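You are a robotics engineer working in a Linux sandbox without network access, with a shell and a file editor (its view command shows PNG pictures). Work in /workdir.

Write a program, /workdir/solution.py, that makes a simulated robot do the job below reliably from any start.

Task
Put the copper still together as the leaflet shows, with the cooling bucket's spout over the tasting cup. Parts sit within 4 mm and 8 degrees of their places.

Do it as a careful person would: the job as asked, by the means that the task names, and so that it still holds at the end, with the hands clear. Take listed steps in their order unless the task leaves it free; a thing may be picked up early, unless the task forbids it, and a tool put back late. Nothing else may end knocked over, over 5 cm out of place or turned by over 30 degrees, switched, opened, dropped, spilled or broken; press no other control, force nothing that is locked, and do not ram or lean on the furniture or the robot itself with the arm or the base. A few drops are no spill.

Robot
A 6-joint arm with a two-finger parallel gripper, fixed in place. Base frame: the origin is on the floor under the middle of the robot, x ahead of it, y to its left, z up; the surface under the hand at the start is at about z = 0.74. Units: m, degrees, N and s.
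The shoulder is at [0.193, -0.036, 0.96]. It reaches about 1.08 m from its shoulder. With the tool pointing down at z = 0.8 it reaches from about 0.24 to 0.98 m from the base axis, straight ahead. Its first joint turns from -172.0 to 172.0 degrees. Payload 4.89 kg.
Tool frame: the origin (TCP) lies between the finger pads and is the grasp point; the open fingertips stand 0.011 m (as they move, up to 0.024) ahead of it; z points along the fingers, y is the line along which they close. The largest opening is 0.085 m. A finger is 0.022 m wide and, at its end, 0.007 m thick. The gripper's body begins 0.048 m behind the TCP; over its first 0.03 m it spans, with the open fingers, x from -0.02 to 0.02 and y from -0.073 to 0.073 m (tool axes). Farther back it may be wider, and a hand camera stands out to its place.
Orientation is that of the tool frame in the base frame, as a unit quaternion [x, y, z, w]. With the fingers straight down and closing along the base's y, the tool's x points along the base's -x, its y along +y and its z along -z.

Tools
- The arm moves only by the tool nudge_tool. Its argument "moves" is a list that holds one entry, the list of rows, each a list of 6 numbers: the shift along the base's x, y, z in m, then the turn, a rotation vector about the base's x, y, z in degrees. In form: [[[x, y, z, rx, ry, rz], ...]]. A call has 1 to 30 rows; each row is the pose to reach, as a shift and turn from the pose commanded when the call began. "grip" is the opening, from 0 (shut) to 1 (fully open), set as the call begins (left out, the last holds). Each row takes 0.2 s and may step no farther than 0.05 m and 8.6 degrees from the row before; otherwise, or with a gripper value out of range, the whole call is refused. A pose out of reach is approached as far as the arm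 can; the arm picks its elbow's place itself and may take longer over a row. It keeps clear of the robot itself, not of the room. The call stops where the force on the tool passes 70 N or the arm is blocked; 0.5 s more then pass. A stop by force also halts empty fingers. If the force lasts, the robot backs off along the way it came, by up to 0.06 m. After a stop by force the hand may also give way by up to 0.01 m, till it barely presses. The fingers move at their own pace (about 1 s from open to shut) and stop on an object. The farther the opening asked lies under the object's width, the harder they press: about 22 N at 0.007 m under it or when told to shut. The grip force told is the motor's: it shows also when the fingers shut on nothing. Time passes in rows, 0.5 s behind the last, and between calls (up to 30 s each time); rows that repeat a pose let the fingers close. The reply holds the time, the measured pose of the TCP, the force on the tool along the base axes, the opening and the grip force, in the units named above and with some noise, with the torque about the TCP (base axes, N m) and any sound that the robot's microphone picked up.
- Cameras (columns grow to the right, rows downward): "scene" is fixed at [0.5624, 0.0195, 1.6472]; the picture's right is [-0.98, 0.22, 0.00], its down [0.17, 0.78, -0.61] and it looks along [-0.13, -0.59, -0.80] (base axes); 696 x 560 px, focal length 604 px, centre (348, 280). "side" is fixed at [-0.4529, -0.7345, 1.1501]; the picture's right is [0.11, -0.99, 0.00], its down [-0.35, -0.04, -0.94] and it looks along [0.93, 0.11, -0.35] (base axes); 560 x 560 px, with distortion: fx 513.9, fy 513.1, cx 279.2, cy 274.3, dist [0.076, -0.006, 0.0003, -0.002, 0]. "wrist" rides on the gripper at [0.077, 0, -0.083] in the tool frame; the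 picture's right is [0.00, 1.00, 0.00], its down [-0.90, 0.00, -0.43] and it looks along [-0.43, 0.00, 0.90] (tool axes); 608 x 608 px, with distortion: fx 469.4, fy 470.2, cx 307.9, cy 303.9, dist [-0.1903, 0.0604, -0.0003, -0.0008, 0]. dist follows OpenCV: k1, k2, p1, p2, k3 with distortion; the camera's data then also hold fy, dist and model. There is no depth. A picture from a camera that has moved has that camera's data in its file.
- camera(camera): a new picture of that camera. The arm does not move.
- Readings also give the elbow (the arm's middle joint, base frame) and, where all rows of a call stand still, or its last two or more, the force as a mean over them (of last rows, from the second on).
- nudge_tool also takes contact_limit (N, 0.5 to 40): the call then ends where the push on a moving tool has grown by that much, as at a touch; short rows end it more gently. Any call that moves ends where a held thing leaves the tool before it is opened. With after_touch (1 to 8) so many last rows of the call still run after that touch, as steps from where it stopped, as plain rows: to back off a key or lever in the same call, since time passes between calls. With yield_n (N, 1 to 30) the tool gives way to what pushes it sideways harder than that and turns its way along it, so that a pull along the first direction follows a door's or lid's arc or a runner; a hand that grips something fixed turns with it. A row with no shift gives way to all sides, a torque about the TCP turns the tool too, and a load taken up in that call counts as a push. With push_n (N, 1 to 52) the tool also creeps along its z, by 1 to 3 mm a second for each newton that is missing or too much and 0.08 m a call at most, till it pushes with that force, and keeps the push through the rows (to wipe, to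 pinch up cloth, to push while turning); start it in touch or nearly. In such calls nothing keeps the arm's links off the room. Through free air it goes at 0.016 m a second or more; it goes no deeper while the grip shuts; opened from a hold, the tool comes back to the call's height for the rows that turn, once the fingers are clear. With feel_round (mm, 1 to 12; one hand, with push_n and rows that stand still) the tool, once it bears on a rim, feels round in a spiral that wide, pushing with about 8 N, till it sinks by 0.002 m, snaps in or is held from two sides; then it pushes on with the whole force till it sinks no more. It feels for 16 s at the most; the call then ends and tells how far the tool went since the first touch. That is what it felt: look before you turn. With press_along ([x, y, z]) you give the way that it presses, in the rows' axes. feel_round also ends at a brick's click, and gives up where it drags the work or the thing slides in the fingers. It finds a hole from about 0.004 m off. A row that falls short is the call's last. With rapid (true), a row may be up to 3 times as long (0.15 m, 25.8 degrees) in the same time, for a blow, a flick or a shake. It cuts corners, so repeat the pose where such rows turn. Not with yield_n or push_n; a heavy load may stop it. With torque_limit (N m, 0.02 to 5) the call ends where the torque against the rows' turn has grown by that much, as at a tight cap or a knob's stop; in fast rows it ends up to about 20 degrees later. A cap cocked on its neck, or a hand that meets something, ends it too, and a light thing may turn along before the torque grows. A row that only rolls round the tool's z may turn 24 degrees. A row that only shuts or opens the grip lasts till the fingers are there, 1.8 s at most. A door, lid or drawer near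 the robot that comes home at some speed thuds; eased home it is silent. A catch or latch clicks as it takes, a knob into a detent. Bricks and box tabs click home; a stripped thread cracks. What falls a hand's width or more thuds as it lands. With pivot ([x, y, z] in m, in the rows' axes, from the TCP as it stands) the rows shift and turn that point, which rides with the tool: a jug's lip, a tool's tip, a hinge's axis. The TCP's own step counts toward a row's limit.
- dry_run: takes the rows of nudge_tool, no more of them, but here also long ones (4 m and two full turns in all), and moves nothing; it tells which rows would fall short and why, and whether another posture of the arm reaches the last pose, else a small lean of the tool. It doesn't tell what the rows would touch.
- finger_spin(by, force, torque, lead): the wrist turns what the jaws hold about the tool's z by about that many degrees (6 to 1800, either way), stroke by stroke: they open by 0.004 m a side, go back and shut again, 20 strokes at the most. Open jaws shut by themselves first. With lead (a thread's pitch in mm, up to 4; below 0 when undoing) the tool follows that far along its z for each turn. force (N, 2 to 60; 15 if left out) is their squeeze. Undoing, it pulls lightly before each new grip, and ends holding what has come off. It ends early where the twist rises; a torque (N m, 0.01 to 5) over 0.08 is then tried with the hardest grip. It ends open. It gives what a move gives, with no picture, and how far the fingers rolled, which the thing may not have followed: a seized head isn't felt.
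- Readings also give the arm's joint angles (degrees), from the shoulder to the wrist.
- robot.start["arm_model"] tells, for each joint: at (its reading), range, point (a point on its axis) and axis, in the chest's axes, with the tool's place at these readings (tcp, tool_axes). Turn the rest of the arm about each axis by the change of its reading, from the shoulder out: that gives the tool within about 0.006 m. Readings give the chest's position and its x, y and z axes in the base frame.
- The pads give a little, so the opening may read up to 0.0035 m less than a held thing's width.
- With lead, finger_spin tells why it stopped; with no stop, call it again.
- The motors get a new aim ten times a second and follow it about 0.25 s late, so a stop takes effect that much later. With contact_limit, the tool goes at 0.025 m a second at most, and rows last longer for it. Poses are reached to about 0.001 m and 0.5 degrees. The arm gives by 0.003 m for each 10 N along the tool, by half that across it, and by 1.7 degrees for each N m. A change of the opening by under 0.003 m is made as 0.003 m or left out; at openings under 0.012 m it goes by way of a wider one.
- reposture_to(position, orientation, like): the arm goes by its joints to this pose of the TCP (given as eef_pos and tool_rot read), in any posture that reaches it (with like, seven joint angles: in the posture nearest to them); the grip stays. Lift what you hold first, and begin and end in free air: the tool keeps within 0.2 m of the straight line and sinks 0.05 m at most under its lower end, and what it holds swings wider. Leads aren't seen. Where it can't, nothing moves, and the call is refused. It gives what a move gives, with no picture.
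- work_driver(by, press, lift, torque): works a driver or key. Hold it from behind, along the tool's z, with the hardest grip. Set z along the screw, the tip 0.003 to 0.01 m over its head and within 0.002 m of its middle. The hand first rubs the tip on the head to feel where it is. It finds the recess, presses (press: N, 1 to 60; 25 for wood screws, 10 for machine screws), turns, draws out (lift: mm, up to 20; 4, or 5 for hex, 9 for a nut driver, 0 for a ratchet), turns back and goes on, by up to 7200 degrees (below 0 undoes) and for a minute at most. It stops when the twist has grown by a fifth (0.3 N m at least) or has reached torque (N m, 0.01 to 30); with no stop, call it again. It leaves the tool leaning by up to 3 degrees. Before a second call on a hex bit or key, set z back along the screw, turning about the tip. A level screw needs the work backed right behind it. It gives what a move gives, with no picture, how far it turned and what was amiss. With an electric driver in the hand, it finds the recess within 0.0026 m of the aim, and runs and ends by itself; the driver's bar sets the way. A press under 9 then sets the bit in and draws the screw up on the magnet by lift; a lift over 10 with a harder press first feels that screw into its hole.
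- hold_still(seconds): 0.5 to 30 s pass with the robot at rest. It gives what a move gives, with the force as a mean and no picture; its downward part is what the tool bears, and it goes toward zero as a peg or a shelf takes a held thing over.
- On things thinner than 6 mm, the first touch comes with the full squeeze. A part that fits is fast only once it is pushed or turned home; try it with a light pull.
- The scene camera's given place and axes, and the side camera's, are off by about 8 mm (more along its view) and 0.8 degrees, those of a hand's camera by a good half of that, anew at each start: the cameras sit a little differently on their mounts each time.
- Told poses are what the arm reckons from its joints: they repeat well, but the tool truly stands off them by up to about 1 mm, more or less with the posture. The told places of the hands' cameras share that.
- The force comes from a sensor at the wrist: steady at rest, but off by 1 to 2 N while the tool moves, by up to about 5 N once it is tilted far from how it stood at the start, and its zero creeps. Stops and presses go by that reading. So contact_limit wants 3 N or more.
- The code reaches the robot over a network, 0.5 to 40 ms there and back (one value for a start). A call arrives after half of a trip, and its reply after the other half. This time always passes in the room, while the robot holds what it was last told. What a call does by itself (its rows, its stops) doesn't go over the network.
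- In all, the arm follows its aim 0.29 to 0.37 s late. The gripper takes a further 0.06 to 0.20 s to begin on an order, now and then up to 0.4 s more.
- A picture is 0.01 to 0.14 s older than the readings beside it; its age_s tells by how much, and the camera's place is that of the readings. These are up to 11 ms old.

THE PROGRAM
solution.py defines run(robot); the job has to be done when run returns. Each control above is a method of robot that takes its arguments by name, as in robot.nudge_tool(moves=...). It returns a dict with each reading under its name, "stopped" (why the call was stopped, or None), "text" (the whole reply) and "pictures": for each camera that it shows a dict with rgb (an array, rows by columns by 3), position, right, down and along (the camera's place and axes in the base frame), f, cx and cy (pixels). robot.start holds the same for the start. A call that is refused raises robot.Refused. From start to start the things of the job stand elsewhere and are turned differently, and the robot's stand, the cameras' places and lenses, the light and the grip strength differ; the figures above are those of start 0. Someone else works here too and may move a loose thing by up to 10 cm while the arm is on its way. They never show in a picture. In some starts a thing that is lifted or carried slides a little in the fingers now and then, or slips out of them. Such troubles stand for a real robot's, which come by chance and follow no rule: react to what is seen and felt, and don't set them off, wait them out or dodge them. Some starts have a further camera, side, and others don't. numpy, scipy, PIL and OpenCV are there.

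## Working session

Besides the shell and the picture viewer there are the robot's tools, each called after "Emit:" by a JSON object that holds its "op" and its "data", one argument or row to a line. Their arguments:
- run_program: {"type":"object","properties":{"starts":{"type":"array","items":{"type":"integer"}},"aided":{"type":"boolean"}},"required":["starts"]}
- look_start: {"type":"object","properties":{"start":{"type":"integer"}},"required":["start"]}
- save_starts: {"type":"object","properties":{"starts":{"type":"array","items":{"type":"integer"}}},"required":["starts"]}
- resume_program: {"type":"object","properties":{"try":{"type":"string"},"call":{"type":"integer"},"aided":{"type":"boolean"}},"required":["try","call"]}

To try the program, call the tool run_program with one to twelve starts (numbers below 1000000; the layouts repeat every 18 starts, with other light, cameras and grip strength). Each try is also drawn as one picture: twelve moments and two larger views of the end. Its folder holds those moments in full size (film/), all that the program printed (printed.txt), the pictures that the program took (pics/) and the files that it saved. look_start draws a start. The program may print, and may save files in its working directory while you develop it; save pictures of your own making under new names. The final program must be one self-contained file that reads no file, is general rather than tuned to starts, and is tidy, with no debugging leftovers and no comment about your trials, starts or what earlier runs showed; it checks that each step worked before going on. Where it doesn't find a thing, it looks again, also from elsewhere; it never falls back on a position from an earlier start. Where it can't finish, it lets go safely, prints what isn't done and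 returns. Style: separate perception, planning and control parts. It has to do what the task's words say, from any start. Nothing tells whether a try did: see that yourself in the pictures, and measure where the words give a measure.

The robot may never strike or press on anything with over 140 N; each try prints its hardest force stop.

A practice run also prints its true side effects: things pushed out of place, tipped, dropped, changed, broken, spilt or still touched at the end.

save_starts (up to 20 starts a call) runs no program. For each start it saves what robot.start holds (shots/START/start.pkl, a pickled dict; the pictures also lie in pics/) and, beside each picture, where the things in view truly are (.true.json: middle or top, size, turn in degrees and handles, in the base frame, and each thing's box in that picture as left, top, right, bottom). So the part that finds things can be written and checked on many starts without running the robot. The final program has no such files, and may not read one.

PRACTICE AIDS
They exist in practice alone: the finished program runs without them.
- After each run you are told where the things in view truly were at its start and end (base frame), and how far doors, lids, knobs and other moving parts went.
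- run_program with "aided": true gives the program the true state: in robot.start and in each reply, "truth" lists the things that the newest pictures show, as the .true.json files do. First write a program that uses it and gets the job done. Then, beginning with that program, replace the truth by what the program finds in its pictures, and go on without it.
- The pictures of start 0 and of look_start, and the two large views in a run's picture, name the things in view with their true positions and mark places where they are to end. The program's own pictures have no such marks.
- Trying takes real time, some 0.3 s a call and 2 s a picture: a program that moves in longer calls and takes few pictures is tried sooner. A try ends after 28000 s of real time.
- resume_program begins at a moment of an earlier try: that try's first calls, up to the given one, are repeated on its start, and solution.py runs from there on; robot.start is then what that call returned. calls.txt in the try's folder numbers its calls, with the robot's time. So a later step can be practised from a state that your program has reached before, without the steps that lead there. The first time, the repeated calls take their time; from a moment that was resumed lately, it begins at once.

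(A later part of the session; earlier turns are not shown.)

```bash
cd /workdir && cat src/a_head.py src/b_shape.py src/c_kit.py
```

```text
"""Assemble the copper still as its leaflet shows.

The file has five parts: geometry, the shapes of the kit, perception, planning and control.
Shapes are written in millimetres; everything else is in metres, degrees and newtons.
"""
from dataclasses import dataclass, field
from functools import cached_property, lru_cache

import cv2
import numpy as np
from scipy import ndimage
from scipy.spatial import ConvexHull, cKDTree
from scipy.spatial.transform import Rotation

MM = 0.001
UP = np.array([0.0, 0.0, 1.0])


# ======================================================================================
# Geometry
# ======================================================================================

def pose(position=(0, 0, 0), yaw=0.0, pitch=0.0, roll=0.0):
    """A 4x4 pose: turned about x, then y, then z, then shifted."""
    matrix = np.eye(4)
    matrix[:3, :3] = Rotation.from_euler("xyz", [roll, pitch, yaw], degrees=True).as_matrix()
    matrix[:3, 3] = position
    return matrix


def inverse(matrix):
    result = np.eye(4)
    result[:3, :3] = matrix[:3, :3].T
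    result[:3, 3] = -matrix[:3, :3].T @ matrix[:3, 3]
    return result


def apply(matrix, points):
    return np.asarray(points, float) @ matrix[:3, :3].T + matrix[:3, 3]


def shifted(matrix, shift):
    result = matrix.copy()
    result[:3, 3] += shift
    return result


def twisted(matrix, twist, pivot):
    """The pose after a shift twist[:3] and a turn twist[3:] (radians) about a pivot."""
    turn = Rotation.from_rotvec(twist[3:]).as_matrix()
    result = np.eye(4)
    result[:3, :3] = turn @ matrix[:3, :3]
    result[:3, 3] = turn @ (matrix[:3, 3] - pivot) + pivot + twist[:3]
    return result


def unit(vectors):
    vectors = np.asarray(vectors, float)
    return vectors / np.maximum(np.linalg.norm(vectors, axis=-1, keepdims=True), 1e-12)


def wrap(angle, period=360.0):
    return (angle + period / 2) % period - period / 2


def heading(vector):
    return float(np.degrees(np.arctan2(vector[1], vector[0])))


def direction(angle):
    return np.array([np.cos(np.radians(angle)), np.sin(np.radians(angle)), 0.0])


def yaw_of(matrix):
    return heading(matrix[:3, 0])


def angle_between(first, second):
    return float(np.degrees(np.arccos(np.clip(unit(first) @ unit(second), -1, 1))))


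def tilt_of(matrix):
    return angle_between(matrix[:3, 2], UP)


def turn_between(first, second):
    """The shortest rotation vector (radians) that takes one direction to another."""
    return unit(np.cross(first, second)) * np.radians(angle_between(first, second))


def rotation_between(first, second):
    """The rotation vector (radians) that takes one pose's axes to another's."""
    return Rotation.from_matrix(second[:3, :3] @ first[:3, :3].T).as_rotvec()


def apart(first, second):
    """How far two poses are from each other, with a turn counted as a length too."""
    return max(np.linalg.norm(second[:3, 3] - first[:3, 3]),
               0.3 * np.linalg.norm(rotation_between(first, second)))


def blend(first, second, share):
    """A pose on the straight way from one pose to another."""
    twist = np.r_[second[:3, 3] - first[:3, 3], rotation_between(first, second)]
    return twisted(first, share * twist, first[:3, 3])


def perpendiculars(axis):
    first = unit(np.cross([0.0, 1.0, 0.0] if abs(axis[1]) < 0.9 else [1.0, 0.0, 0.0], axis))
    return first, np.cross(axis, first)


WOOD, COPPER, BRASS, IRON, SLATE, WHITE, BLUE, WALNUT = MATERIALS = range(8)


class Shape:
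    """A rigid body made of cone-shaped bands and boxes.

    It tells which of its edges face an eye, where rays hit it and how far points are from it.
    """

    SPACING = 2.0 * MM

    def __init__(self):
        self._bands, self._boxes, self._edges, self._flanks, self._skin = [], [], [], [], []

    def lathe(self, material, profile, at=(0, 0, 0), axis=UP, rims=True):
        """Add a body of revolution.

        The profile lists (radius, height) with the solid on its left; a third entry changes the
        material from that point on.
        """
        origin, axis = np.array(at, float) * MM, unit(axis)
        first, second = perpendiculars(axis)
        points = np.array([point[:2] for point in profile], float) * MM
        steps = np.diff(points, axis=0)
        normals = unit(np.c_[steps[:, 1], -steps[:, 0]])
        materials = []
        for point in profile[:-1]:
            material = point[2] if len(point) > 2 else material
            materials.append(material)

        def spokes(radius, spacing):
            count = max(12, int(2 * np.pi * radius / spacing))
            angles = np.arange(count)[:, None] * 2 * np.pi / count
            return np.cos(angles) * first + np.sin(angles) * second

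        for start, step, normal, stuff in zip(points, steps, normals, materials):
            self._bands.append([*origin, *axis, *start, *step, *normal, stuff])
            count = max(1, round(np.linalg.norm(step) / self.SPACING))
            for index, share in enumerate((np.arange(count) + 0.5) / count):
                radius, height = start + share * step
                if abs(normal[0]) > 0.05:
                    self._flanks.append([*(origin + height * axis), *axis, radius, *normal])
                if index % 2 == 0:
                    for out in spokes(radius, 2 * self.SPACING):
                        self._skin.append([*(origin + height * axis + radius * out),
                                           *(normal[0] * out + normal[1] * axis), stuff])
        closed = np.allclose(points[0], points[-1])
        for index in range(0 if closed else 1, len(steps) if rims else 0):
            (radius, height), before, after = points[index], normals[index - 1], normals[index]
            sharp = before @ after < 0.8 or materials[index - 1] != materials[index]
            for out in spokes(radius, self.SPACING):
                self._edges.append([*(origin + height * axis + radius * out), *np.cross(axis, out),
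                                    *(before[0] * out + before[1] * axis),
                                    *(after[0] * out + after[1] * axis), sharp])
        return self

    def tube(self, material, path, radius):
        for start, end in zip(np.array(path, float)[:-1], np.array(path, float)[1:]):
            length = np.linalg.norm(end - start)
            self.lathe(material, [(0, 0), (radius, 0), (radius, length), (0, length)],
                       start, end - start, rims=False)
        return self

    def box(self, material, low, high, lean=0.0):
        """Add a box, leaning back about the x axis by the given angle."""
        low, high = np.array(low, float) * MM, np.array(high, float) * MM
        axes = pose(roll=-lean)[:3, :3].T
        middle, half = (low + high) / 2 @ axes, (high - low) / 2
        self._boxes.append([*middle, *half, *axes.ravel(), material])

        def spread(k, spacing):
            count = int(np.clip(2 * half[k] / spacing, 1, 90))
            return ((np.arange(count) + 0.5) / count * 2 - 1) * half[k]

        for i, j, k in ((0, 1, 2), (1, 2, 0), (2, 0, 1)):
            for a in (-1, 1):
                face = middle + a * half[i] * axes[i]
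                for b in (-1, 1):
                    for along in spread(k, 1.5 * self.SPACING):
                        self._edges.append([*(face + b * half[j] * axes[j] + along * axes[k]),
                                            *axes[k], *(a * axes[i]), *(b * axes[j]), True])
                for u in spread(j, 4 * self.SPACING):
                    for v in spread(k, 4 * self.SPACING):
                        self._skin.append([*(face + u * axes[j] + v * axes[k]), *(a * axes[i]),
                                           material])
        return self

    def done(self):
        self.bands = np.array(self._bands, float).reshape(-1, 13)
        self.boxes = np.array(self._boxes, float).reshape(-1, 16)
        self.edges = np.array(self._edges, float).reshape(-1, 13)
        self.flanks = np.array(self._flanks, float).reshape(-1, 9)
        self.skin = np.array(self._skin, float).reshape(-1, 7)
        self.cloud = np.vstack([self.skin[:, :3], self.edges[:, :3]])
        self.middle = (self.cloud.min(axis=0) + self.cloud.max(axis=0)) / 2
        self.reach = np.linalg.norm(self.cloud - self.middle, axis=1).max() + 2 * MM
        return self

    def outline(self, eye):
        """Points, tangents and outward normals of the creases and contours that face the eye."""
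        edges, flanks = self.edges, self.flanks
        to_eye = unit(eye - edges[:, :3])
        before = np.sum(to_eye * edges[:, 6:9], axis=1)
        after = np.sum(to_eye * edges[:, 9:12], axis=1)
        crease = (edges[:, 12] > 0) & (before > 0) & (after > 0)
        edges = edges[crease | (before * after < 0)]
        points, tangents = [edges[:, :3]], [edges[:, 3:6]]
        normals = [unit(edges[:, 6:9] + edges[:, 9:12])]

        centre, axis = flanks[:, :3], flanks[:, 3:6]
        radius, outward, upward = flanks[:, 6:7], flanks[:, 7:8], flanks[:, 8:9]
        height = np.sum((eye - centre) * axis, axis=1, keepdims=True)
        level = eye - centre - height * axis
        cosine = (radius - upward * height / outward) / (
            np.linalg.norm(level, axis=1, keepdims=True) + 1e-9)
        real = np.abs(cosine[:, 0]) < 1
        sine = np.sqrt(np.maximum(1 - cosine ** 2, 0))
        for side in (-1, 1):
            out = cosine * unit(level) + side * sine * np.cross(axis, unit(level))
            points.append((centre + radius * out)[real])
            tangents.append((outward * axis - upward * out)[real])
            normals.append((outward * out + upward * axis)[real])
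        return np.vstack(points), np.vstack(tangents), np.vstack(normals)

    def cast(self, eye, rays):
        """For unit rays from the eye: the distance to the first hit and the material there."""
        depth, stuff = np.full(len(rays), np.inf), np.full(len(rays), -1)
        to_middle = self.middle - eye
        near = np.flatnonzero(to_middle @ to_middle - (rays @ to_middle) ** 2 < self.reach ** 2)
        if not len(near):
            return depth, stuff
        hits = np.hstack([self._hit_bands(eye, rays[near]), self._hit_boxes(eye, rays[near])])
        depth[near] = hits.min(axis=1)
        stuff[near] = np.r_[self.bands[:, -1], self.boxes[:, -1]][hits.argmin(axis=1)]
        stuff[np.isinf(depth)] = -1
        return depth, stuff

    def _hit_bands(self, eye, rays):
        offset, axis = eye - self.bands[:, :3], self.bands[:, 3:6]
        radius, height, d_radius, d_height, outward, upward = self.bands[:, 6:12].T
        eye_height, climb = np.sum(offset * axis, axis=1), rays @ axis.T
        a, b = 1 - climb ** 2, rays @ offset.T - eye_height * climb
        c = np.sum(offset ** 2, axis=1) - eye_height ** 2
        k = outward * radius + upward * (height - eye_height)
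        qa = outward ** 2 * a - (upward * climb) ** 2
        qb = outward ** 2 * b + upward * climb * k
        root = np.sqrt(np.maximum(qb ** 2 - qa * (outward ** 2 * c - k ** 2), 0))
        best = np.full(a.shape, np.inf)
        for sign in (-1, 1):
            t = (sign * root - qb) / np.where(np.abs(qa) < 1e-12, 1e-12, qa)
            across = np.sqrt(np.maximum((a * t + 2 * b) * t + c, 0)) - radius
            along = eye_height + t * climb - height
            share = (across * d_radius + along * d_height) / (d_radius ** 2 + d_height ** 2)
            hit = ((t > 0) & (t < best) & (share >= 0) & (share <= 1)
                   & (np.abs(outward * across + upward * along) < 1e-6))
            best[hit] = t[hit]
        return best

    def _in_boxes(self, vectors):
        """Vectors, one for each box, in the axes of their boxes."""
        return np.einsum("bij,...bj->...bi", self.boxes[:, 6:15].reshape(-1, 3, 3), vectors)

    def _hit_boxes(self, eye, rays):
        rays = self._in_boxes(np.repeat(rays[:, None], len(self.boxes), axis=1))
        rays = np.where(np.abs(rays) < 1e-9, 1e-9, rays)
        middle = self._in_boxes(self.boxes[:, :3] - eye) / rays
        half = self.boxes[:, 3:6] / np.abs(rays)
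        enter, leave = (middle - half).max(axis=2), (middle + half).min(axis=2)
        return np.where((enter < leave) & (enter > 0), enter, np.inf)

    def distance(self, points):
        """The distance of each point from the surface."""
        offset = points[:, None] - self.bands[:, :3]
        along = np.sum(offset * self.bands[:, 3:6], axis=2)
        across = np.sqrt(np.maximum(np.sum(offset ** 2, axis=2) - along ** 2, 0)) - self.bands[:, 6]
        along = along - self.bands[:, 7]
        d_radius, d_height = self.bands[:, 8], self.bands[:, 9]
        share = (across * d_radius + along * d_height) / (d_radius ** 2 + d_height ** 2)
        share = np.clip(share, 0, 1)
        to_bands = np.hypot(across - share * d_radius, along - share * d_height)
        beyond = np.abs(self._in_boxes(points[:, None] - self.boxes[:, :3])) - self.boxes[:, 3:6]
        to_boxes = np.linalg.norm(np.maximum(beyond, 0), axis=2) + np.minimum(beyond.max(axis=2), 0)
        return np.hstack([to_bands, to_boxes]).min(axis=1)


def cast(bodies, eye, rays):
    """The first hits of rays on bodies, which are (shape, pose) pairs: distances and materials."""
    depth, stuff = np.full(len(rays), np.inf), np.full(len(rays), -1)
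    for shape, place in bodies:
        hit, material = shape.cast(apply(inverse(place), eye), rays @ place[:3, :3])
        stuff = np.where(hit < depth, material, stuff)
        depth = np.minimum(depth, hit)
    return depth, stuff


# ======================================================================================
# The kit, the things around it and the hand
# ======================================================================================

TABLE = 0.74
TOLD_MOUNT = pose((0.0769, 0, -0.0834), pitch=-25.47) @ pose(yaw=90)

FIRE, TRAY, SAUCER = np.array([-65, 12, 0]), np.array([80, 12, 0]), np.array([80, -46, 0])
LEG_ANGLES, LEG_CIRCLE, PIPE_SPAN = (90, 210, 330), 50.5, 145


def collar(outer, inner, foot, top, chamfer=0.0):
    mouth = [(inner + chamfer, top), (inner, top - chamfer)] if chamfer else [(inner, top)]
    return [(outer, foot), (outer, top), *mouth, (inner, foot), (outer, foot)]


def base_shape():
    shape = Shape().box(SLATE, (-133.5, -78.7, 0), (133.5, 79.3, 20))
    shape.lathe(BRASS, collar(25.4, 22.5, 20, 26.1, 2.0), FIRE)
    shape.lathe(BRASS, collar(20.0, 17.3, 20, 26.1, 2.0), SAUCER)
    for angle in LEG_ANGLES:
        shape.lathe(BRASS, collar(8.2, 5.1, 20, 29, 2.6), FIRE + LEG_CIRCLE * direction(angle))
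        foot = TRAY + 27 * direction(angle)
        shape.tube(IRON, [foot + 20 * UP, foot + 90 * UP], 3.35)
    tray = [(0, 90), (33.45, 90), (33.45, 100), (32.8, 100), (30.2, 97.2), (30.2, 93), (0, 93)]
    return shape.lathe(IRON, tray, TRAY).done()


def burner_shape():
    return Shape().lathe(BRASS, [(0, 0), (19.8, 0), (21, 1.3), (21, 28), (9.1, 28), (7.5, 26.4),
                                 (7.5, 14), (0, 14)]).done()


def cup_shape():
    return Shape().lathe(WHITE, [(0, 0), (14.8, 0), (15.8, 1), (18.2, 38.2, BLUE), (19.2, 39),
                                 (19.1, 39.8), (18.2, 40.4), (17.3, 39.8), (17, 38.8, WHITE),
                                 (14, 3), (0, 3)]).done()


def wick_shape():
    return Shape().lathe(BRASS, [(0, 0), (5, 0), (6.1, 1.2), (6.1, 10.3), (11, 10.3), (11, 20.2),
                                 (3.2, 22.6, WHITE), (3.2, 28), (2.2, 29), (0, 29)]).done()


def trivet_shape():
    shape = Shape().lathe(IRON, collar(46.8, 44, 54, 70))
    for angle in LEG_ANGLES:
        shape.lathe(IRON, [(0, 0), (2.3, 0), (3.85, 3), (3.85, 65), (0, 65)],
                    LEG_CIRCLE * direction(angle))
    return shape.done()


def boiler_shape():
    return Shape().lathe(COPPER, [
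        (0, 0), (41.2, 0), (42.6, 1.5), (42.6, 8), (52.3, 8), (55.3, 20), (57.2, 31),
        (57.2, 38.3, BRASS), (57.2, 39.7, COPPER), (55.2, 47), (50, 58), (42.6, 67.6), (35, 74.6),
        (24.3, 80.5), (24.3, 100.3), (22.6, 100.3), (21.8, 97), (21.8, 60), (0, 60)]).done()


def dome_shape():
    return Shape().lathe(COPPER, [
        (0, 0), (18.6, 0), (19.9, 1.5), (19.9, 14), (25.1, 14), (25.1, 17), (23.3, 17),
        (25.7, 21.7), (28.6, 31.7), (27.2, 40.7), (22.3, 48.7), (15.2, 55), (10.2, 62.2, BRASS),
        (10.2, 76), (9.6, 76), (7.1, 73.4), (7.1, 62, COPPER), (0, 62)]).done()


def bucket_shape():
    shape = Shape().lathe(COPPER, [
        (0, 0), (27.2, 0), (28.55, 1.4), (28.55, 28.8, BRASS), (28.55, 30.2, COPPER),
        (28.55, 64.9, BRASS), (28.55, 66.3, COPPER), (28.55, 85), (26.6, 85), (26.2, 82),
        (26.2, 3), (0, 3)])
    spout = [(0, -28, 17.2), (0, -54.5, 15.7), (0, -57.5, 12.7), (0, -57.5, 6)]
    return shape.tube(BRASS, spout, 2.85).done()


def coil_shape():
    shape = Shape().lathe(COPPER, [(0, 0), (20, 0), (20, 64), (0, 64)], rims=False)
    shape.lathe(BRASS, [(20.8, 67.5), (24.9, 67.5), (24.9, 74), (28.4, 74), (28.4, 77.2),
                        (20.8, 77.2), (20.8, 67.5)])
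    shape.lathe(BRASS, [(0, 77), (10.25, 77), (10.25, 105.2), (9.7, 105.2), (7.1, 102.6), (7.1, 91),
                        (0, 91)])
    shape.box(BRASS, (-20.7, -2.8, 74), (20.7, 2.8, 77.2))
    return shape.box(BRASS, (-2.8, -20.7, 74), (2.8, 20.7, 77.2)).done()


def pipe_shape():
    shape = Shape().lathe(BRASS, [(0, 35), (5.7, 35), (5.7, 51), (8.65, 51), (8.65, 77.4),
                                  (5.8, 77.4), (3.7, 75.3), (3.7, 59), (0, 59)])
    path = [(8, 0, 63.2), (51, 0, 74.4), (58, 0, 74.4), (130, 0, 62), (137.5, 0, 58.4),
            (142.5, 0, 53), (PIPE_SPAN, 0, 45), (PIPE_SPAN, 0, 0)]
    return shape.tube(COPPER, path, 5.7).done()


def thermometer_shape():
    return Shape().lathe(WHITE, [(0, 0), (1.5, 0), (2.9, 3), (2.9, 18), (15.9, 18), (15.9, 29),
                                 (14.9, 30.3), (0, 30.3)]).done()


def stand_shape():
    shape = Shape().box(WALNUT, (-19.4, -26.9, 0), (254.6, 26.9, 11.8))
    for x, outer, inner, top in ((0, 11.75, 7, 59), (PIPE_SPAN, 11.75, 7, 24), (190, 8.7, 4, 30),
                                 (235, 12.4, 8, 23)):
        shape.lathe(WALNUT, collar(outer, inner, 11.8, top), (x, 0, 0))
    return shape.done()


def leaflet_shape():
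    shape = Shape().box(WHITE, (-210, -1, 1), (210, 1, 306), lean=30)
    return shape.box(WHITE, (-210, 2, 0), (210, 191, 2)).done()


@dataclass(frozen=True)
class Handle:
    """A stretch of a part that the pads can pinch (mm), the directions to pinch it along and a cost."""

    start: tuple
    end: tuple
    width: float
    closings: tuple
    cost: float = 0.0


def rod(start, end, width, cost=0.0, period=360):
    """A round handle."""
    along = unit(np.subtract(end, start))
    closings = [Rotation.from_rotvec(angle * along, degrees=True).apply(perpendiculars(along)[0])
                for angle in range(0, period, 15)]
    return Handle(start, end, width, tuple(map(tuple, closings)), cost)


def waist(foot, top, width, cost=0.0, period=15):
    """A round handle on a part's own axis."""
    return rod((0, 0, foot), (0, 0, top), width, cost, period)


def trivet_handles():
    for angle in (0, 30, 60):
        out = direction(angle)
        yield Handle(tuple(45.4 * out + 54 * UP), tuple(45.4 * out + 70 * UP), 4,
                     (tuple(out), tuple(-out)))
    yield rod((0, LEG_CIRCLE, 20), (0, LEG_CIRCLE, 46), 7.7, 4)


def pipe_handles():
    yield rod((60, 0, 74.1), (84, 0, 69.9), 11.4)
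    yield rod((24, 0, 67.4), (48, 0, 73.6), 11.4, 3)
    yield rod((100, 0, 67.2), (124, 0, 63), 11.4, 3)
    yield rod((PIPE_SPAN, 0, 20), (PIPE_SPAN, 0, 44), 11.4, 4)


@dataclass(eq=False)
class Part:
    """A thing on the table.

    It is the same after a turn by its period (0 if it is round). A part of the still has its seat
    (mm) on a host, goes into it by the depth, and is held by one of its handles.
    """

    name: str
    shape: Shape
    period: int = 360
    host: "Part" = None
    seat: tuple = (0, 0, 0)
    depth: float = 0.0
    handles: tuple = ()


BASE = Part("still base", base_shape())
STAND = Part("pipe stand", stand_shape())
LEAFLET = Part("leaflet", leaflet_shape())
BURNER = Part("spirit burner", burner_shape(), 0, BASE, FIRE + 20 * UP, 6, (waist(2, 28, 42),))
CUP = Part("tasting cup", cup_shape(), 0, BASE, SAUCER + 20 * UP, 6,
           (waist(24, 40, 38), waist(4, 24, 34, 2)))
WICK = Part("wick holder", wick_shape(), 0, BURNER, 17.7 * UP, 10, (waist(10.3, 20.2, 22),))
TRIVET = Part("trivet", trivet_shape(), 120, BASE, FIRE + 20 * UP, 9, tuple(trivet_handles()))
BOILER = Part("boiler", boiler_shape(), 0, TRIVET, 62 * UP, 8, (waist(81, 100, 48.6),))
DOME = Part("dome", dome_shape(), 0, BOILER, 86.2 * UP, 14,
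            (waist(62.5, 76, 20.4), waist(27, 37, 57, 3)))
BUCKET = Part("cooling bucket", bucket_shape(), 360, BASE, TRAY + 93 * UP, 7,
              (waist(55, 85, 57.1, 0, 360), waist(20, 55, 57.1, 2, 360)))
COIL = Part("coil", coil_shape(), 90, BUCKET, 11 * UP, 74,
            (waist(79, 105, 20.5, 0, 90), waist(30, 60, 40, 4, 90)))
PIPE = Part("swan neck", pipe_shape(), 360, DOME, 26.8 * UP, 15, tuple(pipe_handles()))
THERMOMETER = Part("thermometer", thermometer_shape(), 0, PIPE, 59 * UP, 18, (waist(18, 30, 31.8),))

STEPS = (BURNER, CUP, WICK, TRIVET, BOILER, DOME, BUCKET, COIL, PIPE, THERMOMETER)
LARGEST_FIRST = (BOILER, BUCKET, PIPE, TRIVET, COIL, DOME, BURNER, CUP, THERMOMETER, WICK)


def fingertip(gap):
    """How far the fingertips stand ahead of the TCP at an opening."""
    link = 57.15 * MM
    return 24 * MM - link + np.sqrt(link ** 2 - (gap / 2 - 5.5 * MM) ** 2)


@lru_cache(maxsize=None)
def hand_boxes(gap_mm):
    """The hand as boxes in the tool frame (mm): rows of low and high corners, the pads first."""
    half, tip = gap_mm / 2, fingertip(gap_mm * MM) / MM
    boxes = []
    for width, inner, outer, back, front in (
            (11, half, half + 7.5, tip - 38, tip),
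            (8, half + 6, half + 14, tip - 40, tip - 8),
            (14, half + 2, half + 26, tip - 62, tip - 32),
            (19.5, half / 2 + 4, half + 22, -70, tip - 38),
            (14, 20, max(half + 32, 66), -100, tip - 52)):
        boxes += [(-width, inner, back, width, outer, front),
                  (-width, -outer, back, width, -inner, front)]
    boxes += [(-20, -40, -80, 20, 40, -48), (-38, -43, -150, 38, 43, -78),
              (64, -16, -116, 104, 16, -75), (30, -8, -135, 80, 8, -95),
              (-64, -22, -115, -36, 22, -58)]
    return np.array(boxes, float)


@lru_cache(maxsize=None)
def hand_shape(gap_mm):
    """The hand, a little oversized, as far as it can hide things from its own camera."""
    shape = Shape()
    for box in hand_boxes(gap_mm)[:11]:
        shape.box(IRON, box[:3] - 1.2, box[3:] + 1.2)
    return shape.done()
```

```bash
cd /workdir && cat src/d_view.py src/e_find.py
```

```text
# ======================================================================================
# Perception
# ======================================================================================

# How the materials look beside the table's wood: logarithms of red over green, blue over green and
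# green. Each row is one mode with its share, mean, spreads and correlations.
PALETTE = (
    (WOOD, 1.0, (0.00, 0.00, -0.05), (0.025, 0.035, 0.25), (-0.4, -0.2, -0.1)),
    (COPPER, 0.1, (0.81, -0.03, -2.35), (0.178, 0.189, 0.30), (-0.2, -0.1, -0.7)),
    (COPPER, 0.5, (0.49, -0.40, -1.16), (0.083, 0.138, 0.21), (-0.7, -0.4, 0.2)),
    (COPPER, 0.4, (0.31, -0.16, -0.61), (0.122, 0.109, 0.42), (-0.8, -0.6, 0.7)),
    (BRASS, 0.3, (0.12, -0.47, -0.84), (0.067, 0.191, 0.29), (-0.3, 0.1, 0.1)),
    (BRASS, 0.7, (0.03, -0.38, -0.11), (0.036, 0.125, 0.32), (-0.5, -0.3, -0.1)),
    (IRON, 0.6, (0.00, 0.03, -1.18), (0.060, 0.097, 0.32), (-0.8, -0.4, 0.3)),
    (IRON, 0.4, (-0.15, 0.23, -0.93), (0.029, 0.031, 0.27), (-0.3, -0.2, 0.2)),
    (SLATE, 1.0, (-0.24, 0.28, -0.39), (0.026, 0.028, 0.20), (-0.3, 0.1, 0.0)),
    (WHITE, 0.2, (-0.08, 0.14, -0.35), (0.078, 0.117, 0.21), (-0.9, 0.0, 0.0)),
    (WHITE, 0.8, (-0.17, 0.21, 0.05), (0.027, 0.033, 0.39), (-0.3, 0.0, 0.3)),
    (BLUE, 1.0, (-0.20, 0.41, -0.46), (0.053, 0.077, 0.18), (-0.7, 0.2, -0.2)),
    (WALNUT, 0.2, (0.21, -0.02, -1.39), (0.097, 0.087, 0.35), (-0.5, -0.8, 0.4)),
    (WALNUT, 0.8, (0.05, 0.17, -0.74), (0.048, 0.036, 0.20), (-0.5, -0.4, 0.2)))
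TONE_LOW, TONE_STEP, TONE_BINS = np.array([-0.6, -1.1, -3.0]), np.array([0.02, 0.02, 0.1]), 90


@lru_cache(maxsize=None)
def palette_table():
    """For each tone, how well each material explains it beside the best one, from 0 to 255."""
    tones = TONE_LOW + TONE_STEP * (np.indices([TONE_BINS] * 3).reshape(3, -1).T + 0.5)
    odds = np.zeros((len(tones), len(MATERIALS)), np.float32)
    for material, share, mean, spreads, (ab, ac, bc) in PALETTE:
        cover = np.outer(spreads, spreads) * [[1, ab, ac], [ab, 1, bc], [ac, bc, 1]]
        square = np.sum((tones - mean) @ np.linalg.inv(cover) * (tones - mean), axis=1)
        odds[:, material] += share * np.exp(-square / 2) / np.sqrt(np.linalg.det(cover))
    return (255 * np.sqrt(odds / np.maximum(odds.max(axis=1, keepdims=True), 0.05))).astype(np.uint8)


class Camera:
    """What is learnt about the hand camera: its mount in the tool frame and its colour cast."""

    TINTS = (np.arange(0.0, 0.4, 0.01), np.arange(-0.5, -0.1, 0.01))

    def __init__(self):
        self.mount = TOLD_MOUNT.copy()
        self.counts = 0

    def learn(self, tones):
        self.counts = self.counts + np.histogram2d(*tones[::4, ::4, :2].reshape(-1, 2).T,
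                                                   self.TINTS)[0]

    def wood(self):
        """The commonest warm tint so far, which is that of the table."""
        peak = np.unravel_index(ndimage.gaussian_filter(self.counts, 1).argmax(), self.counts.shape)
        return np.array([edges[index] + 0.005 for edges, index in zip(self.TINTS, peak)])


class View:
    """One picture of the hand camera, with the tool's pose and the opening of the fingers."""

    def __init__(self, picture, camera, gap):
        told = pose(picture["position"])
        axes = np.array([picture["right"], picture["down"], picture["along"]], float).T
        told[:3, :3] = Rotation.from_matrix(axes).as_matrix()
        self.camera, self.tool, self.gap = camera, told @ inverse(TOLD_MOUNT), gap
        self.focal = np.array([picture["f"], picture.get("fy", picture["f"])], float)
        self.centre = np.array([picture["cx"], picture["cy"]], float)
        self.lens = np.array(picture.get("dist", np.zeros(5)), float)
        self.rgb = np.ascontiguousarray(picture["rgb"])
        self.size = np.array(self.rgb.shape[1::-1])
        camera.learn(self.tones())

    @property
    def pose(self):
        return self.tool @ self.camera.mount

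    @property
    def eye(self):
        return self.pose[:3, 3]

    @property
    def hand(self):
        return hand_shape(round(self.gap / MM)), self.tool

    def tones(self):
        red, green, blue = cv2.split(
            np.log(cv2.GaussianBlur(self.rgb.astype(np.float32), (0, 0), 0.8) + 8))
        return np.dstack([red - green, blue - green, green])

    @cached_property
    def materials(self):
        """For each pixel, how well each material explains its colour, from 0 to 255."""
        tones, tint = self.tones(), self.camera.wood()
        wood = np.abs(tones[..., :2] - tint).max(axis=2) < 0.03
        light = np.median(tones[wood, 2]) if wood.mean() > 0.03 else np.median(tones[..., 2])
        bins = np.clip((tones - [*tint, light] - TONE_LOW) / TONE_STEP, 0, TONE_BINS - 1).astype(int)
        return palette_table()[bins @ [TONE_BINS ** 2, TONE_BINS, 1]]

    @cached_property
    def smooth(self):
        """The picture with its dark tones lifted and its grain evened out."""
        return cv2.GaussianBlur(np.sqrt(self.rgb.astype(np.float32) + 20) * 16, (0, 0), 0.7)

    def project(self, points):
        local = apply(inverse(self.pose), points)
        depth = np.maximum(local[..., 2], 1e-6)
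        x, y = local[..., 0] / depth, local[..., 1] / depth
        k1, k2, p1, p2, k3 = self.lens
        square = np.minimum(x * x + y * y, 2.0)
        gain = 1 + square * (k1 + square * (k2 + square * k3))
        bent = np.stack([x * gain + 2 * p1 * x * y + p2 * (square + 2 * x * x),
                         y * gain + 2 * p2 * x * y + p1 * (square + 2 * y * y)], axis=-1)
        return bent * self.focal + self.centre

    def rays(self, pixels):
        matrix = np.array([[self.focal[0], 0, self.centre[0]], [0, self.focal[1], self.centre[1]],
                           [0, 0, 1]])
        flat = cv2.undistortPoints(np.array(pixels, float).reshape(-1, 1, 2), matrix, self.lens)
        return unit(np.c_[flat[:, 0], np.ones(len(flat))]) @ self.pose[:3, :3].T

    def inside(self, pixels, margin=3):
        return np.all((pixels > margin) & (pixels < self.size - 1 - margin), axis=-1)

    def cast(self, bodies, rays):
        return cast(bodies, self.eye, rays)

    def sees(self, points, bodies=()):
        """Which points lie in the picture, hidden neither by the bodies nor by the hand."""
        seen = self.inside(self.project(points))
        offsets = points[seen] - self.eye
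        depth, _ = self.cast([*bodies, self.hand], unit(offsets))
        seen[seen] = depth > np.linalg.norm(offsets, axis=1) - 0.3 * MM
        return seen


def sample(image, pixels):
    """Bilinear samples of an image at a two-dimensional array of pixels."""
    return cv2.remap(image, pixels.astype(np.float32), None, cv2.INTER_LINEAR,
                     borderMode=cv2.BORDER_REPLICATE)


class Contour:
    """The edges of a posed shape that one view should show, and the search for them."""

    STEP = 0.5
    FAINT = 3.0

    def __init__(self, view, shape, place, others=()):
        points, tangents, normals = shape.outline(apply(inverse(place), view.eye))
        seen = view.sees(apply(place, points + 0.15 * MM * normals), [(shape, place), *others])
        self.view, self.share = view, float(seen.mean())
        self.points, self.tangents = points[seen], tangents[seen]

    def __len__(self):
        return len(self.points)

    def lines(self, place):
        """Each edge point in space and in the picture, with the picture's normal to the edge."""
        points = apply(place, self.points)
        pixels = self.view.project(points)
        along = unit(self.view.project(points + 1e-4 * self.tangents @ place[:3, :3].T) - pixels)
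        return points, pixels, np.c_[-along[:, 1], along[:, 0]]

    def strengths(self, pixels, normals, reach):
        """How clear an edge of the right direction is at offsets along the normals."""
        offsets = np.arange(-reach - 2 * self.STEP, reach + 2.5 * self.STEP, self.STEP)
        line = pixels[:, None] + offsets[:, None] * normals[:, None]
        along = np.c_[normals[:, 1], -normals[:, 0]][:, None]
        left, middle, right = (sample(self.view.smooth, line + k * along) for k in (-1, 0, 1))
        mean = (left + middle + right) / 3
        across = np.linalg.norm(mean[:, 2:] - mean[:, :-2], axis=2) / (2 * self.STEP)
        sideways = np.linalg.norm(right - left, axis=2)[:, 1:-1] / 2
        return offsets[1:-1], across * across ** 2 / (across ** 2 + 4 * sideways ** 2 + 1e-6)

    def match(self, place, spread):
        """The nearest clear edge in the picture for each point: its offset and its weight."""
        points, pixels, normals = self.lines(place)
        offsets, strength = self.strengths(pixels, normals, np.ceil(2.5 * spread))
        before, here, after = strength[:, :-2], strength[:, 1:-1], strength[:, 2:]
        peak = (here > before) & (here >= after)
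        bend = np.minimum(before + after - 2 * here, -1e-6)
        where = offsets[1:-1] + self.STEP * np.clip((before - after) / (2 * bend), -1, 1)
        clear = here ** 2 / (here ** 2 + (2 * self.FAINT) ** 2)
        weight = peak * clear * np.exp(-0.5 * (where / spread) ** 2)
        total = weight.sum(axis=1)
        offset = np.sum(weight * where, axis=1) / (total + 1e-9)
        slopes = np.stack([np.sum((self.view.project(points + 1e-5 * axis) - pixels) * normals,
                                  axis=1) / 1e-5 for axis in np.eye(3)], axis=1)
        return points, slopes, offset, total / (total + 0.3)


def twist_rows(points, slopes, pivot):
    return np.hstack([slopes, np.cross(points - pivot, slopes)])


SLIDE = np.array([0.02, 0.02, 0, 0, 0, 0])
SLIDE_AND_TURN = np.array([0.02, 0.02, 0, 0, 0, 0.3])
ANY_WAY = np.array([0.02, 0.02, 0.02, 0.3, 0.3, 0.3])


def fit(shape, place, views, freedom, others=(), spreads=(4, 2.5, 1.5, 1.0, 0.7), axes=np.eye(3)):
    """Move a shape till its edges lie on those in the pictures.

    The freedom gives the likely size of the shift along and the turn about each of the axes.
    """
    basis = np.kron(np.eye(2), axes) * freedom
    for spread in spreads:
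        contours = [c for c in (Contour(v, shape, place, others) for v in views) if len(c) > 5]
        for _ in range(4 if contours else 0):
            pivot = apply(place, shape.middle)
            normal, right = 30 * np.eye(6), np.zeros(6)
            for contour in contours:
                points, slopes, offset, weight = contour.match(place, spread)
                rows = twist_rows(points, slopes, pivot) @ basis
                normal += (rows.T * weight) @ rows
                right += (rows.T * weight) @ offset
            place = twisted(place, 1.4 * basis @ np.linalg.solve(normal, right), pivot)
    return place


def calibrate(camera, bodies, views, spreads=(8, 5, 3, 2, 1.5, 1.0, 1.0)):
    """Find the hand camera's true mount from views of things that stand on the table.

    Moves the mount and returns the things' poses.
    """
    places = [place for _, place in bodies]
    free = np.diag(SLIDE_AND_TURN)[:, [0, 1, 5]]
    count = 6 + 3 * len(bodies)
    for spread in spreads:
        contours = [(index, Contour(view, shape, places[index]))
                    for index, (shape, _) in enumerate(bodies) for view in views]
        for _ in range(4):
            normal, right = 30 * np.eye(count), np.zeros(count)
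            for index, contour in contours:
                if len(contour) < 20:
                    continue
                view = contour.view
                points, slopes, offset, weight = contour.match(places[index], spread)
                rows = np.zeros((len(points), count))
                rows[:, :6] = -twist_rows(points, slopes, view.eye) @ np.kron(
                    np.eye(2), view.tool[:3, :3]) * ANY_WAY
                rows[:, 6 + 3 * index:9 + 3 * index] = twist_rows(
                    points, slopes, places[index][:3, 3]) @ free
                normal += (rows.T * weight) @ rows
                right += (rows.T * weight) @ offset
            step = 1.4 * np.linalg.solve(normal, right)
            camera.mount = twisted(camera.mount, step[:6] * ANY_WAY, camera.mount[:3, 3])
            places = [twisted(place, free @ step[6 + 3 * index:9 + 3 * index], place[:3, 3])
                      for index, place in enumerate(places)]
    return places


class Evidence:
    """A coarse picture of what known bodies leave unexplained in a view.

    Its channels are the materials, with wood standing for all that looks as expected, and a last
    one that tells where the hand is out of the way.
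    """

    STEP = 3

    def __init__(self, view, known):
        self.view, self.known = view, list(known)

    @cached_property
    def picture(self):
        view = self.view
        pixels = np.dstack(np.meshgrid(*(np.arange(0, size, self.STEP) for size in view.size)))
        rays, size = view.rays(pixels), (*pixels.shape[:2], 1)
        colours = view.materials[::self.STEP, ::self.STEP].astype(np.float32)
        stuff = np.maximum(view.cast(self.known, rays)[1], WOOD).reshape(size)
        expected = np.take_along_axis(colours, stuff, axis=2)
        colours *= 1 - expected / 255
        colours[..., WOOD] = expected[..., 0]
        free = ndimage.binary_erosion(np.isinf(view.cast([view.hand], rays)[0]).reshape(size[:2]))
        return (np.dstack([colours, np.full(size, 255)]) * free[..., None]).astype(np.uint8)

    def at(self, pixels):
        return cv2.remap(self.picture, (pixels / self.STEP).astype(np.float32), None,
                         cv2.INTER_LINEAR)


def spread_sample(skin, count):
    """Some points of a skin, with the rarer materials given more than their share."""
    kinds = skin[:, 6].astype(int)
    chance = np.bincount(kinds)[kinds] ** -0.5
    return skin[np.random.default_rng(0).choice(len(skin), count, p=chance / chance.sum())]


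def align(shape, place, clues, ranges, pivot, axes=np.eye(3)):
    """Move a shape by up to the ranges, along and about the axes, till it covers its colours.

    The pivot of the turns is a point of the shape.
    """
    skin = spread_sample(shape.skin, 400)
    stuff, steps = skin[:, 6].astype(int), np.linspace(-1, 1, 61)
    clues = [clue for clue in clues
             if clue.view.inside(clue.view.project(apply(place, skin[:, :3]))).mean() > 0.2]
    ways = (np.kron(np.eye(2), axes) * ranges).T[np.flatnonzero(ranges)]
    for scale in (1.0, 0.7, 0.25):
        for way in ways:
            moves = np.array([twisted(place, step * scale * way, apply(place, pivot))
                              for step in steps])
            turns = moves[:, :3, :3].transpose(0, 2, 1)
            points, normals = skin[:, :3] @ turns + moves[:, None, :3, 3], skin[:, 3:6] @ turns
            score = -0.3 * steps ** 2
            for clue in clues:
                facing = np.clip(4 * np.sum(unit(clue.view.eye - points) * normals, axis=2), 0, 1)
                found = clue.at(clue.view.project(points)) / 255
                own = found[:, np.arange(len(skin)), stuff]
                gain = 0.3 - np.maximum(found[..., WOOD], 0.6 * (1 - own))
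                score += np.sum(facing * gain * (found[..., -1] > 0.99), axis=1)
            place = moves[ndimage.gaussian_filter1d(score, 0.7).argmax()]
    return place


class TableMap:
    """The outline of the table, a convex polygon, as far as the views have shown it."""

    def __init__(self):
        steps = np.arange(-1.4, 1.4, 0.01)
        self.points = np.dstack([*np.meshgrid(steps, steps), np.full((len(steps),) * 2, TABLE)])
        self.balance, self.outline = np.zeros(self.points.shape[:2]), np.zeros((0, 2))

    def add(self, view):
        pixels = view.project(self.points)
        seen = view.inside(pixels) & (np.linalg.norm(self.points - view.eye, axis=2) < 0.8)
        seen[seen] = view.sees(self.points[seen])
        self.balance += seen * (sample(view.materials[..., WOOD], pixels) / 255 - 0.6)
        labels, number = ndimage.label(ndimage.binary_opening(self.balance > 0, iterations=2))
        if number:
            largest = labels == 1 + np.bincount(labels.ravel())[1:].argmax()
            self.outline = cv2.convexHull(self.points[largest][:, :2].astype(np.float32))[:, 0]


def depth_inside(polygon, points):
    """How far points lie inside a convex polygon that runs anticlockwise."""
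    if len(polygon) < 3:
        return np.full(np.shape(points)[:-1], -np.inf)
    along = unit(np.roll(polygon, -1, axis=0) - polygon)
    inward = np.c_[-along[:, 1], along[:, 0]]
    return np.min(np.asarray(points)[..., :2] @ inward.T - np.sum(polygon * inward, axis=1), axis=-1)


class Votes:
    """For a grid of points over the table, the materials that the views show in line with them."""

    CELL, LAYER, LAYERS, BLOCK = 4 * MM, 8 * MM, 15, 8

    def __init__(self, clues, area, margin):
        self.low = area.min(axis=0) - margin
        blocks = np.ceil((area.max(axis=0) + margin - self.low) / self.CELL / self.BLOCK).astype(int)
        knots = np.dstack(np.meshgrid(*((np.arange(n) + 0.5) * self.BLOCK - 0.5 for n in blocks)))
        self.area, self.size = area, blocks * self.BLOCK
        total = np.zeros((self.LAYERS, *self.size[::-1], len(MATERIALS) + 1), np.uint16)
        for clue in clues:
            for layer in range(self.LAYERS):
                height = np.full(knots.shape[:2], TABLE + (layer + 0.5) * self.LAYER)
                pixels = clue.view.project(np.dstack([self.low + knots * self.CELL, height]))
                rows, columns = np.nonzero(clue.view.inside(pixels, -60))
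                if not len(rows):
                    continue
                top, left = rows.min(), columns.min()
                pixels = cv2.resize(pixels[top:rows.max() + 1, left:columns.max() + 1], None,
                                    fx=self.BLOCK, fy=self.BLOCK)
                patch = total[layer, top * self.BLOCK:, left * self.BLOCK:]
                patch[:len(pixels), :pixels.shape[1]] += clue.at(pixels)
        count = total[..., -1].astype(np.float32) + 60
        self.shares = np.stack([(255 * (total[..., m] / count)).astype(np.uint8) for m in MATERIALS])

    def peaks(self, shape, rest, yaws, number):
        """The likeliest poses of a shape that rests in a given way, each with a rough score."""
        points, stuff, weights = pattern(shape, rest.tobytes())
        stride = int(np.clip(shape.reach / 0.04, 1, 3))
        cells = np.dstack(np.meshgrid(*(np.arange(0, n, stride) for n in self.size)))
        inside = depth_inside(self.area, self.low + cells * self.CELL) > 0
        layers = stuff * self.LAYERS + (points[:, 2] // self.LAYER).astype(int)
        starts, flat = cells[inside] @ [1, self.size[0]], self.shares.ravel()
        scores = np.zeros((len(yaws), *inside.shape), np.float32)
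        for score, yaw in zip(scores, yaws):
            shifts = np.round(apply(pose(yaw=yaw), points)[:, :2] / self.CELL).astype(int)
            offsets = layers * self.size.prod() + shifts @ [1, self.size[0]]
            sums = np.zeros((2, len(starts)), np.float32)
            for offset, material, weight in zip(offsets, stuff, weights):
                sums[int(material == WOOD)] += weight * flat.take(starts + offset, mode="clip")
            score[inside] = sums[0] * sums[1] / 255 ** 2
        summits = (scores == ndimage.maximum_filter(scores, (3, 7, 7), mode="wrap")) & (scores > 0.01)
        best = np.argwhere(summits)[np.argsort(-scores[summits])[:number]]
        return [(scores[turn, row, column],
                 pose((*(self.low + cells[row, column] * self.CELL), TABLE), yaws[turn]) @ rest)
                for turn, row, column in best]


@lru_cache(maxsize=None)
def pattern(shape, rest_bytes, count=150):
    """Points on and around a resting shape with the materials that views from above show there."""
    rest = np.frombuffer(rest_bytes).reshape(4, 4)
    low = apply(rest, shape.skin[:, :3])[:, 2] < Votes.LAYERS * Votes.LAYER
    points = apply(rest, spread_sample(shape.skin[low], 12 * count)[:, :3])
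    angles = 2.4 * np.arange(11 * count)[:, None]
    points[count:, :2] += np.hstack([np.cos(angles), np.sin(angles)]) * max(0.012, shape.reach / 14)
    points[:, 2] = (np.clip(points[:, 2] // Votes.LAYER, 0, Votes.LAYERS - 1) + 0.5) * Votes.LAYER
    shares = np.zeros((len(points), len(MATERIALS)))
    for eye in [0.6 * UP] + [0.55 * UP + 0.25 * direction(angle) for angle in range(0, 360, 60)]:
        _, stuff = shape.cast(apply(inverse(rest), eye), unit(points - eye) @ rest[:3, :3])
        shares[np.arange(len(points)), np.maximum(stuff, WOOD)] += 1
    index, stuff = np.nonzero(shares >= 3)
    weights = shares[index, stuff] ** 2
    for side in (stuff == WOOD, stuff != WOOD):
        weights[np.flatnonzero(side)[count:]] = 0
        weights[side] /= weights[side].sum()
    used = weights > 0
    return points[index[used]], stuff[used], weights[used].astype(np.float32)


def likeness(shape, place, views, others=()):
    """How well the views bear out a shape at a pose: about 0.6 to 1 if it is there.

    The score joins edges, colours and the clearness of the surroundings. It is None where the
    views show too little of that place to tell.
    """
    edges, colours, borders, shown = [], [], [], 0.0
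    for view in views:
        contour = Contour(view, shape, place, others)
        if len(contour) < 10:
            continue
        edges.append(contour.match(place, 1.0)[3])
        outline = contour.lines(place)[1]
        low, high = outline.min(axis=0), outline.max(axis=0)
        step = max(1, int(np.sqrt(np.prod(high - low + 1) / 900)))
        low, high = np.maximum(low - 4 * step, 0), np.minimum(high + 4 * step, view.size - 1)
        pixels = np.dstack(np.meshgrid(*(np.arange(int(a), int(b), step) for a, b in zip(low, high))))
        rays = view.rays(pixels)
        (depth, stuff), (behind, other), (hand, _) = (
            view.cast(bodies, rays) for bodies in ([(shape, place)], others, [view.hand]))
        seen = view.materials[pixels[..., 1], pixels[..., 0]].reshape(len(rays), -1) / 255
        own = (depth < behind) & np.isinf(hand)
        with_it, without = (seen[np.arange(len(rays)), np.maximum(m, WOOD)] for m in (stuff, other))
        colours.append((with_it * (1 - without))[own & (stuff != other)])
        body = np.isfinite(depth).reshape(pixels.shape[:2])
        ring = ndimage.binary_dilation(body, iterations=4) & ~ndimage.binary_dilation(body)
        borders.append(1 - (seen[:, np.unique(stuff[own])].max(axis=1, initial=0)
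                            * (1 - without))[ring.ravel() & np.isinf(hand)])
        shown += contour.share
    if shown < 0.15:
        return None
    return float(np.prod([np.mean(np.concatenate([[0.7], *values]))
                          for values in (edges, colours, borders)]) / 0.7)


def best_of(options):
    """Of (score, pose) pairs, that with the highest score."""
    return max(options, key=lambda option: option[0])


def find_in_hand(shape, place, view, others):
    """The pose of a pinched shape that may have slid between the pads, with its score."""
    axes, freedom = view.tool[:3, :3], np.array([0.01, 0.003, 0.01, 0.05, 0.2, 0.05])

    def tried(start, spreads, handicap=0.0):
        found = fit(shape, start, [view], freedom, others, spreads, axes)
        return (likeness(shape, found, [view], others) or 0.0) - handicap, found

    options = [tried(place, (2, 1.2, 0.8)), tried(place, (8, 5, 3, 2, 1.2, 0.8), 0.03)]
    if best_of(options)[0] < 0.55:
        slid = align(shape, place, [Evidence(view, others)], np.array([0.015, 0, 0.015, 0, 0.8, 0]),
                     apply(inverse(place), view.tool[:3, 3]), axes)
        options.append(tried(slid, (8, 5, 3, 2, 1.2, 0.8), 0.06))
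    return best_of(options)
```

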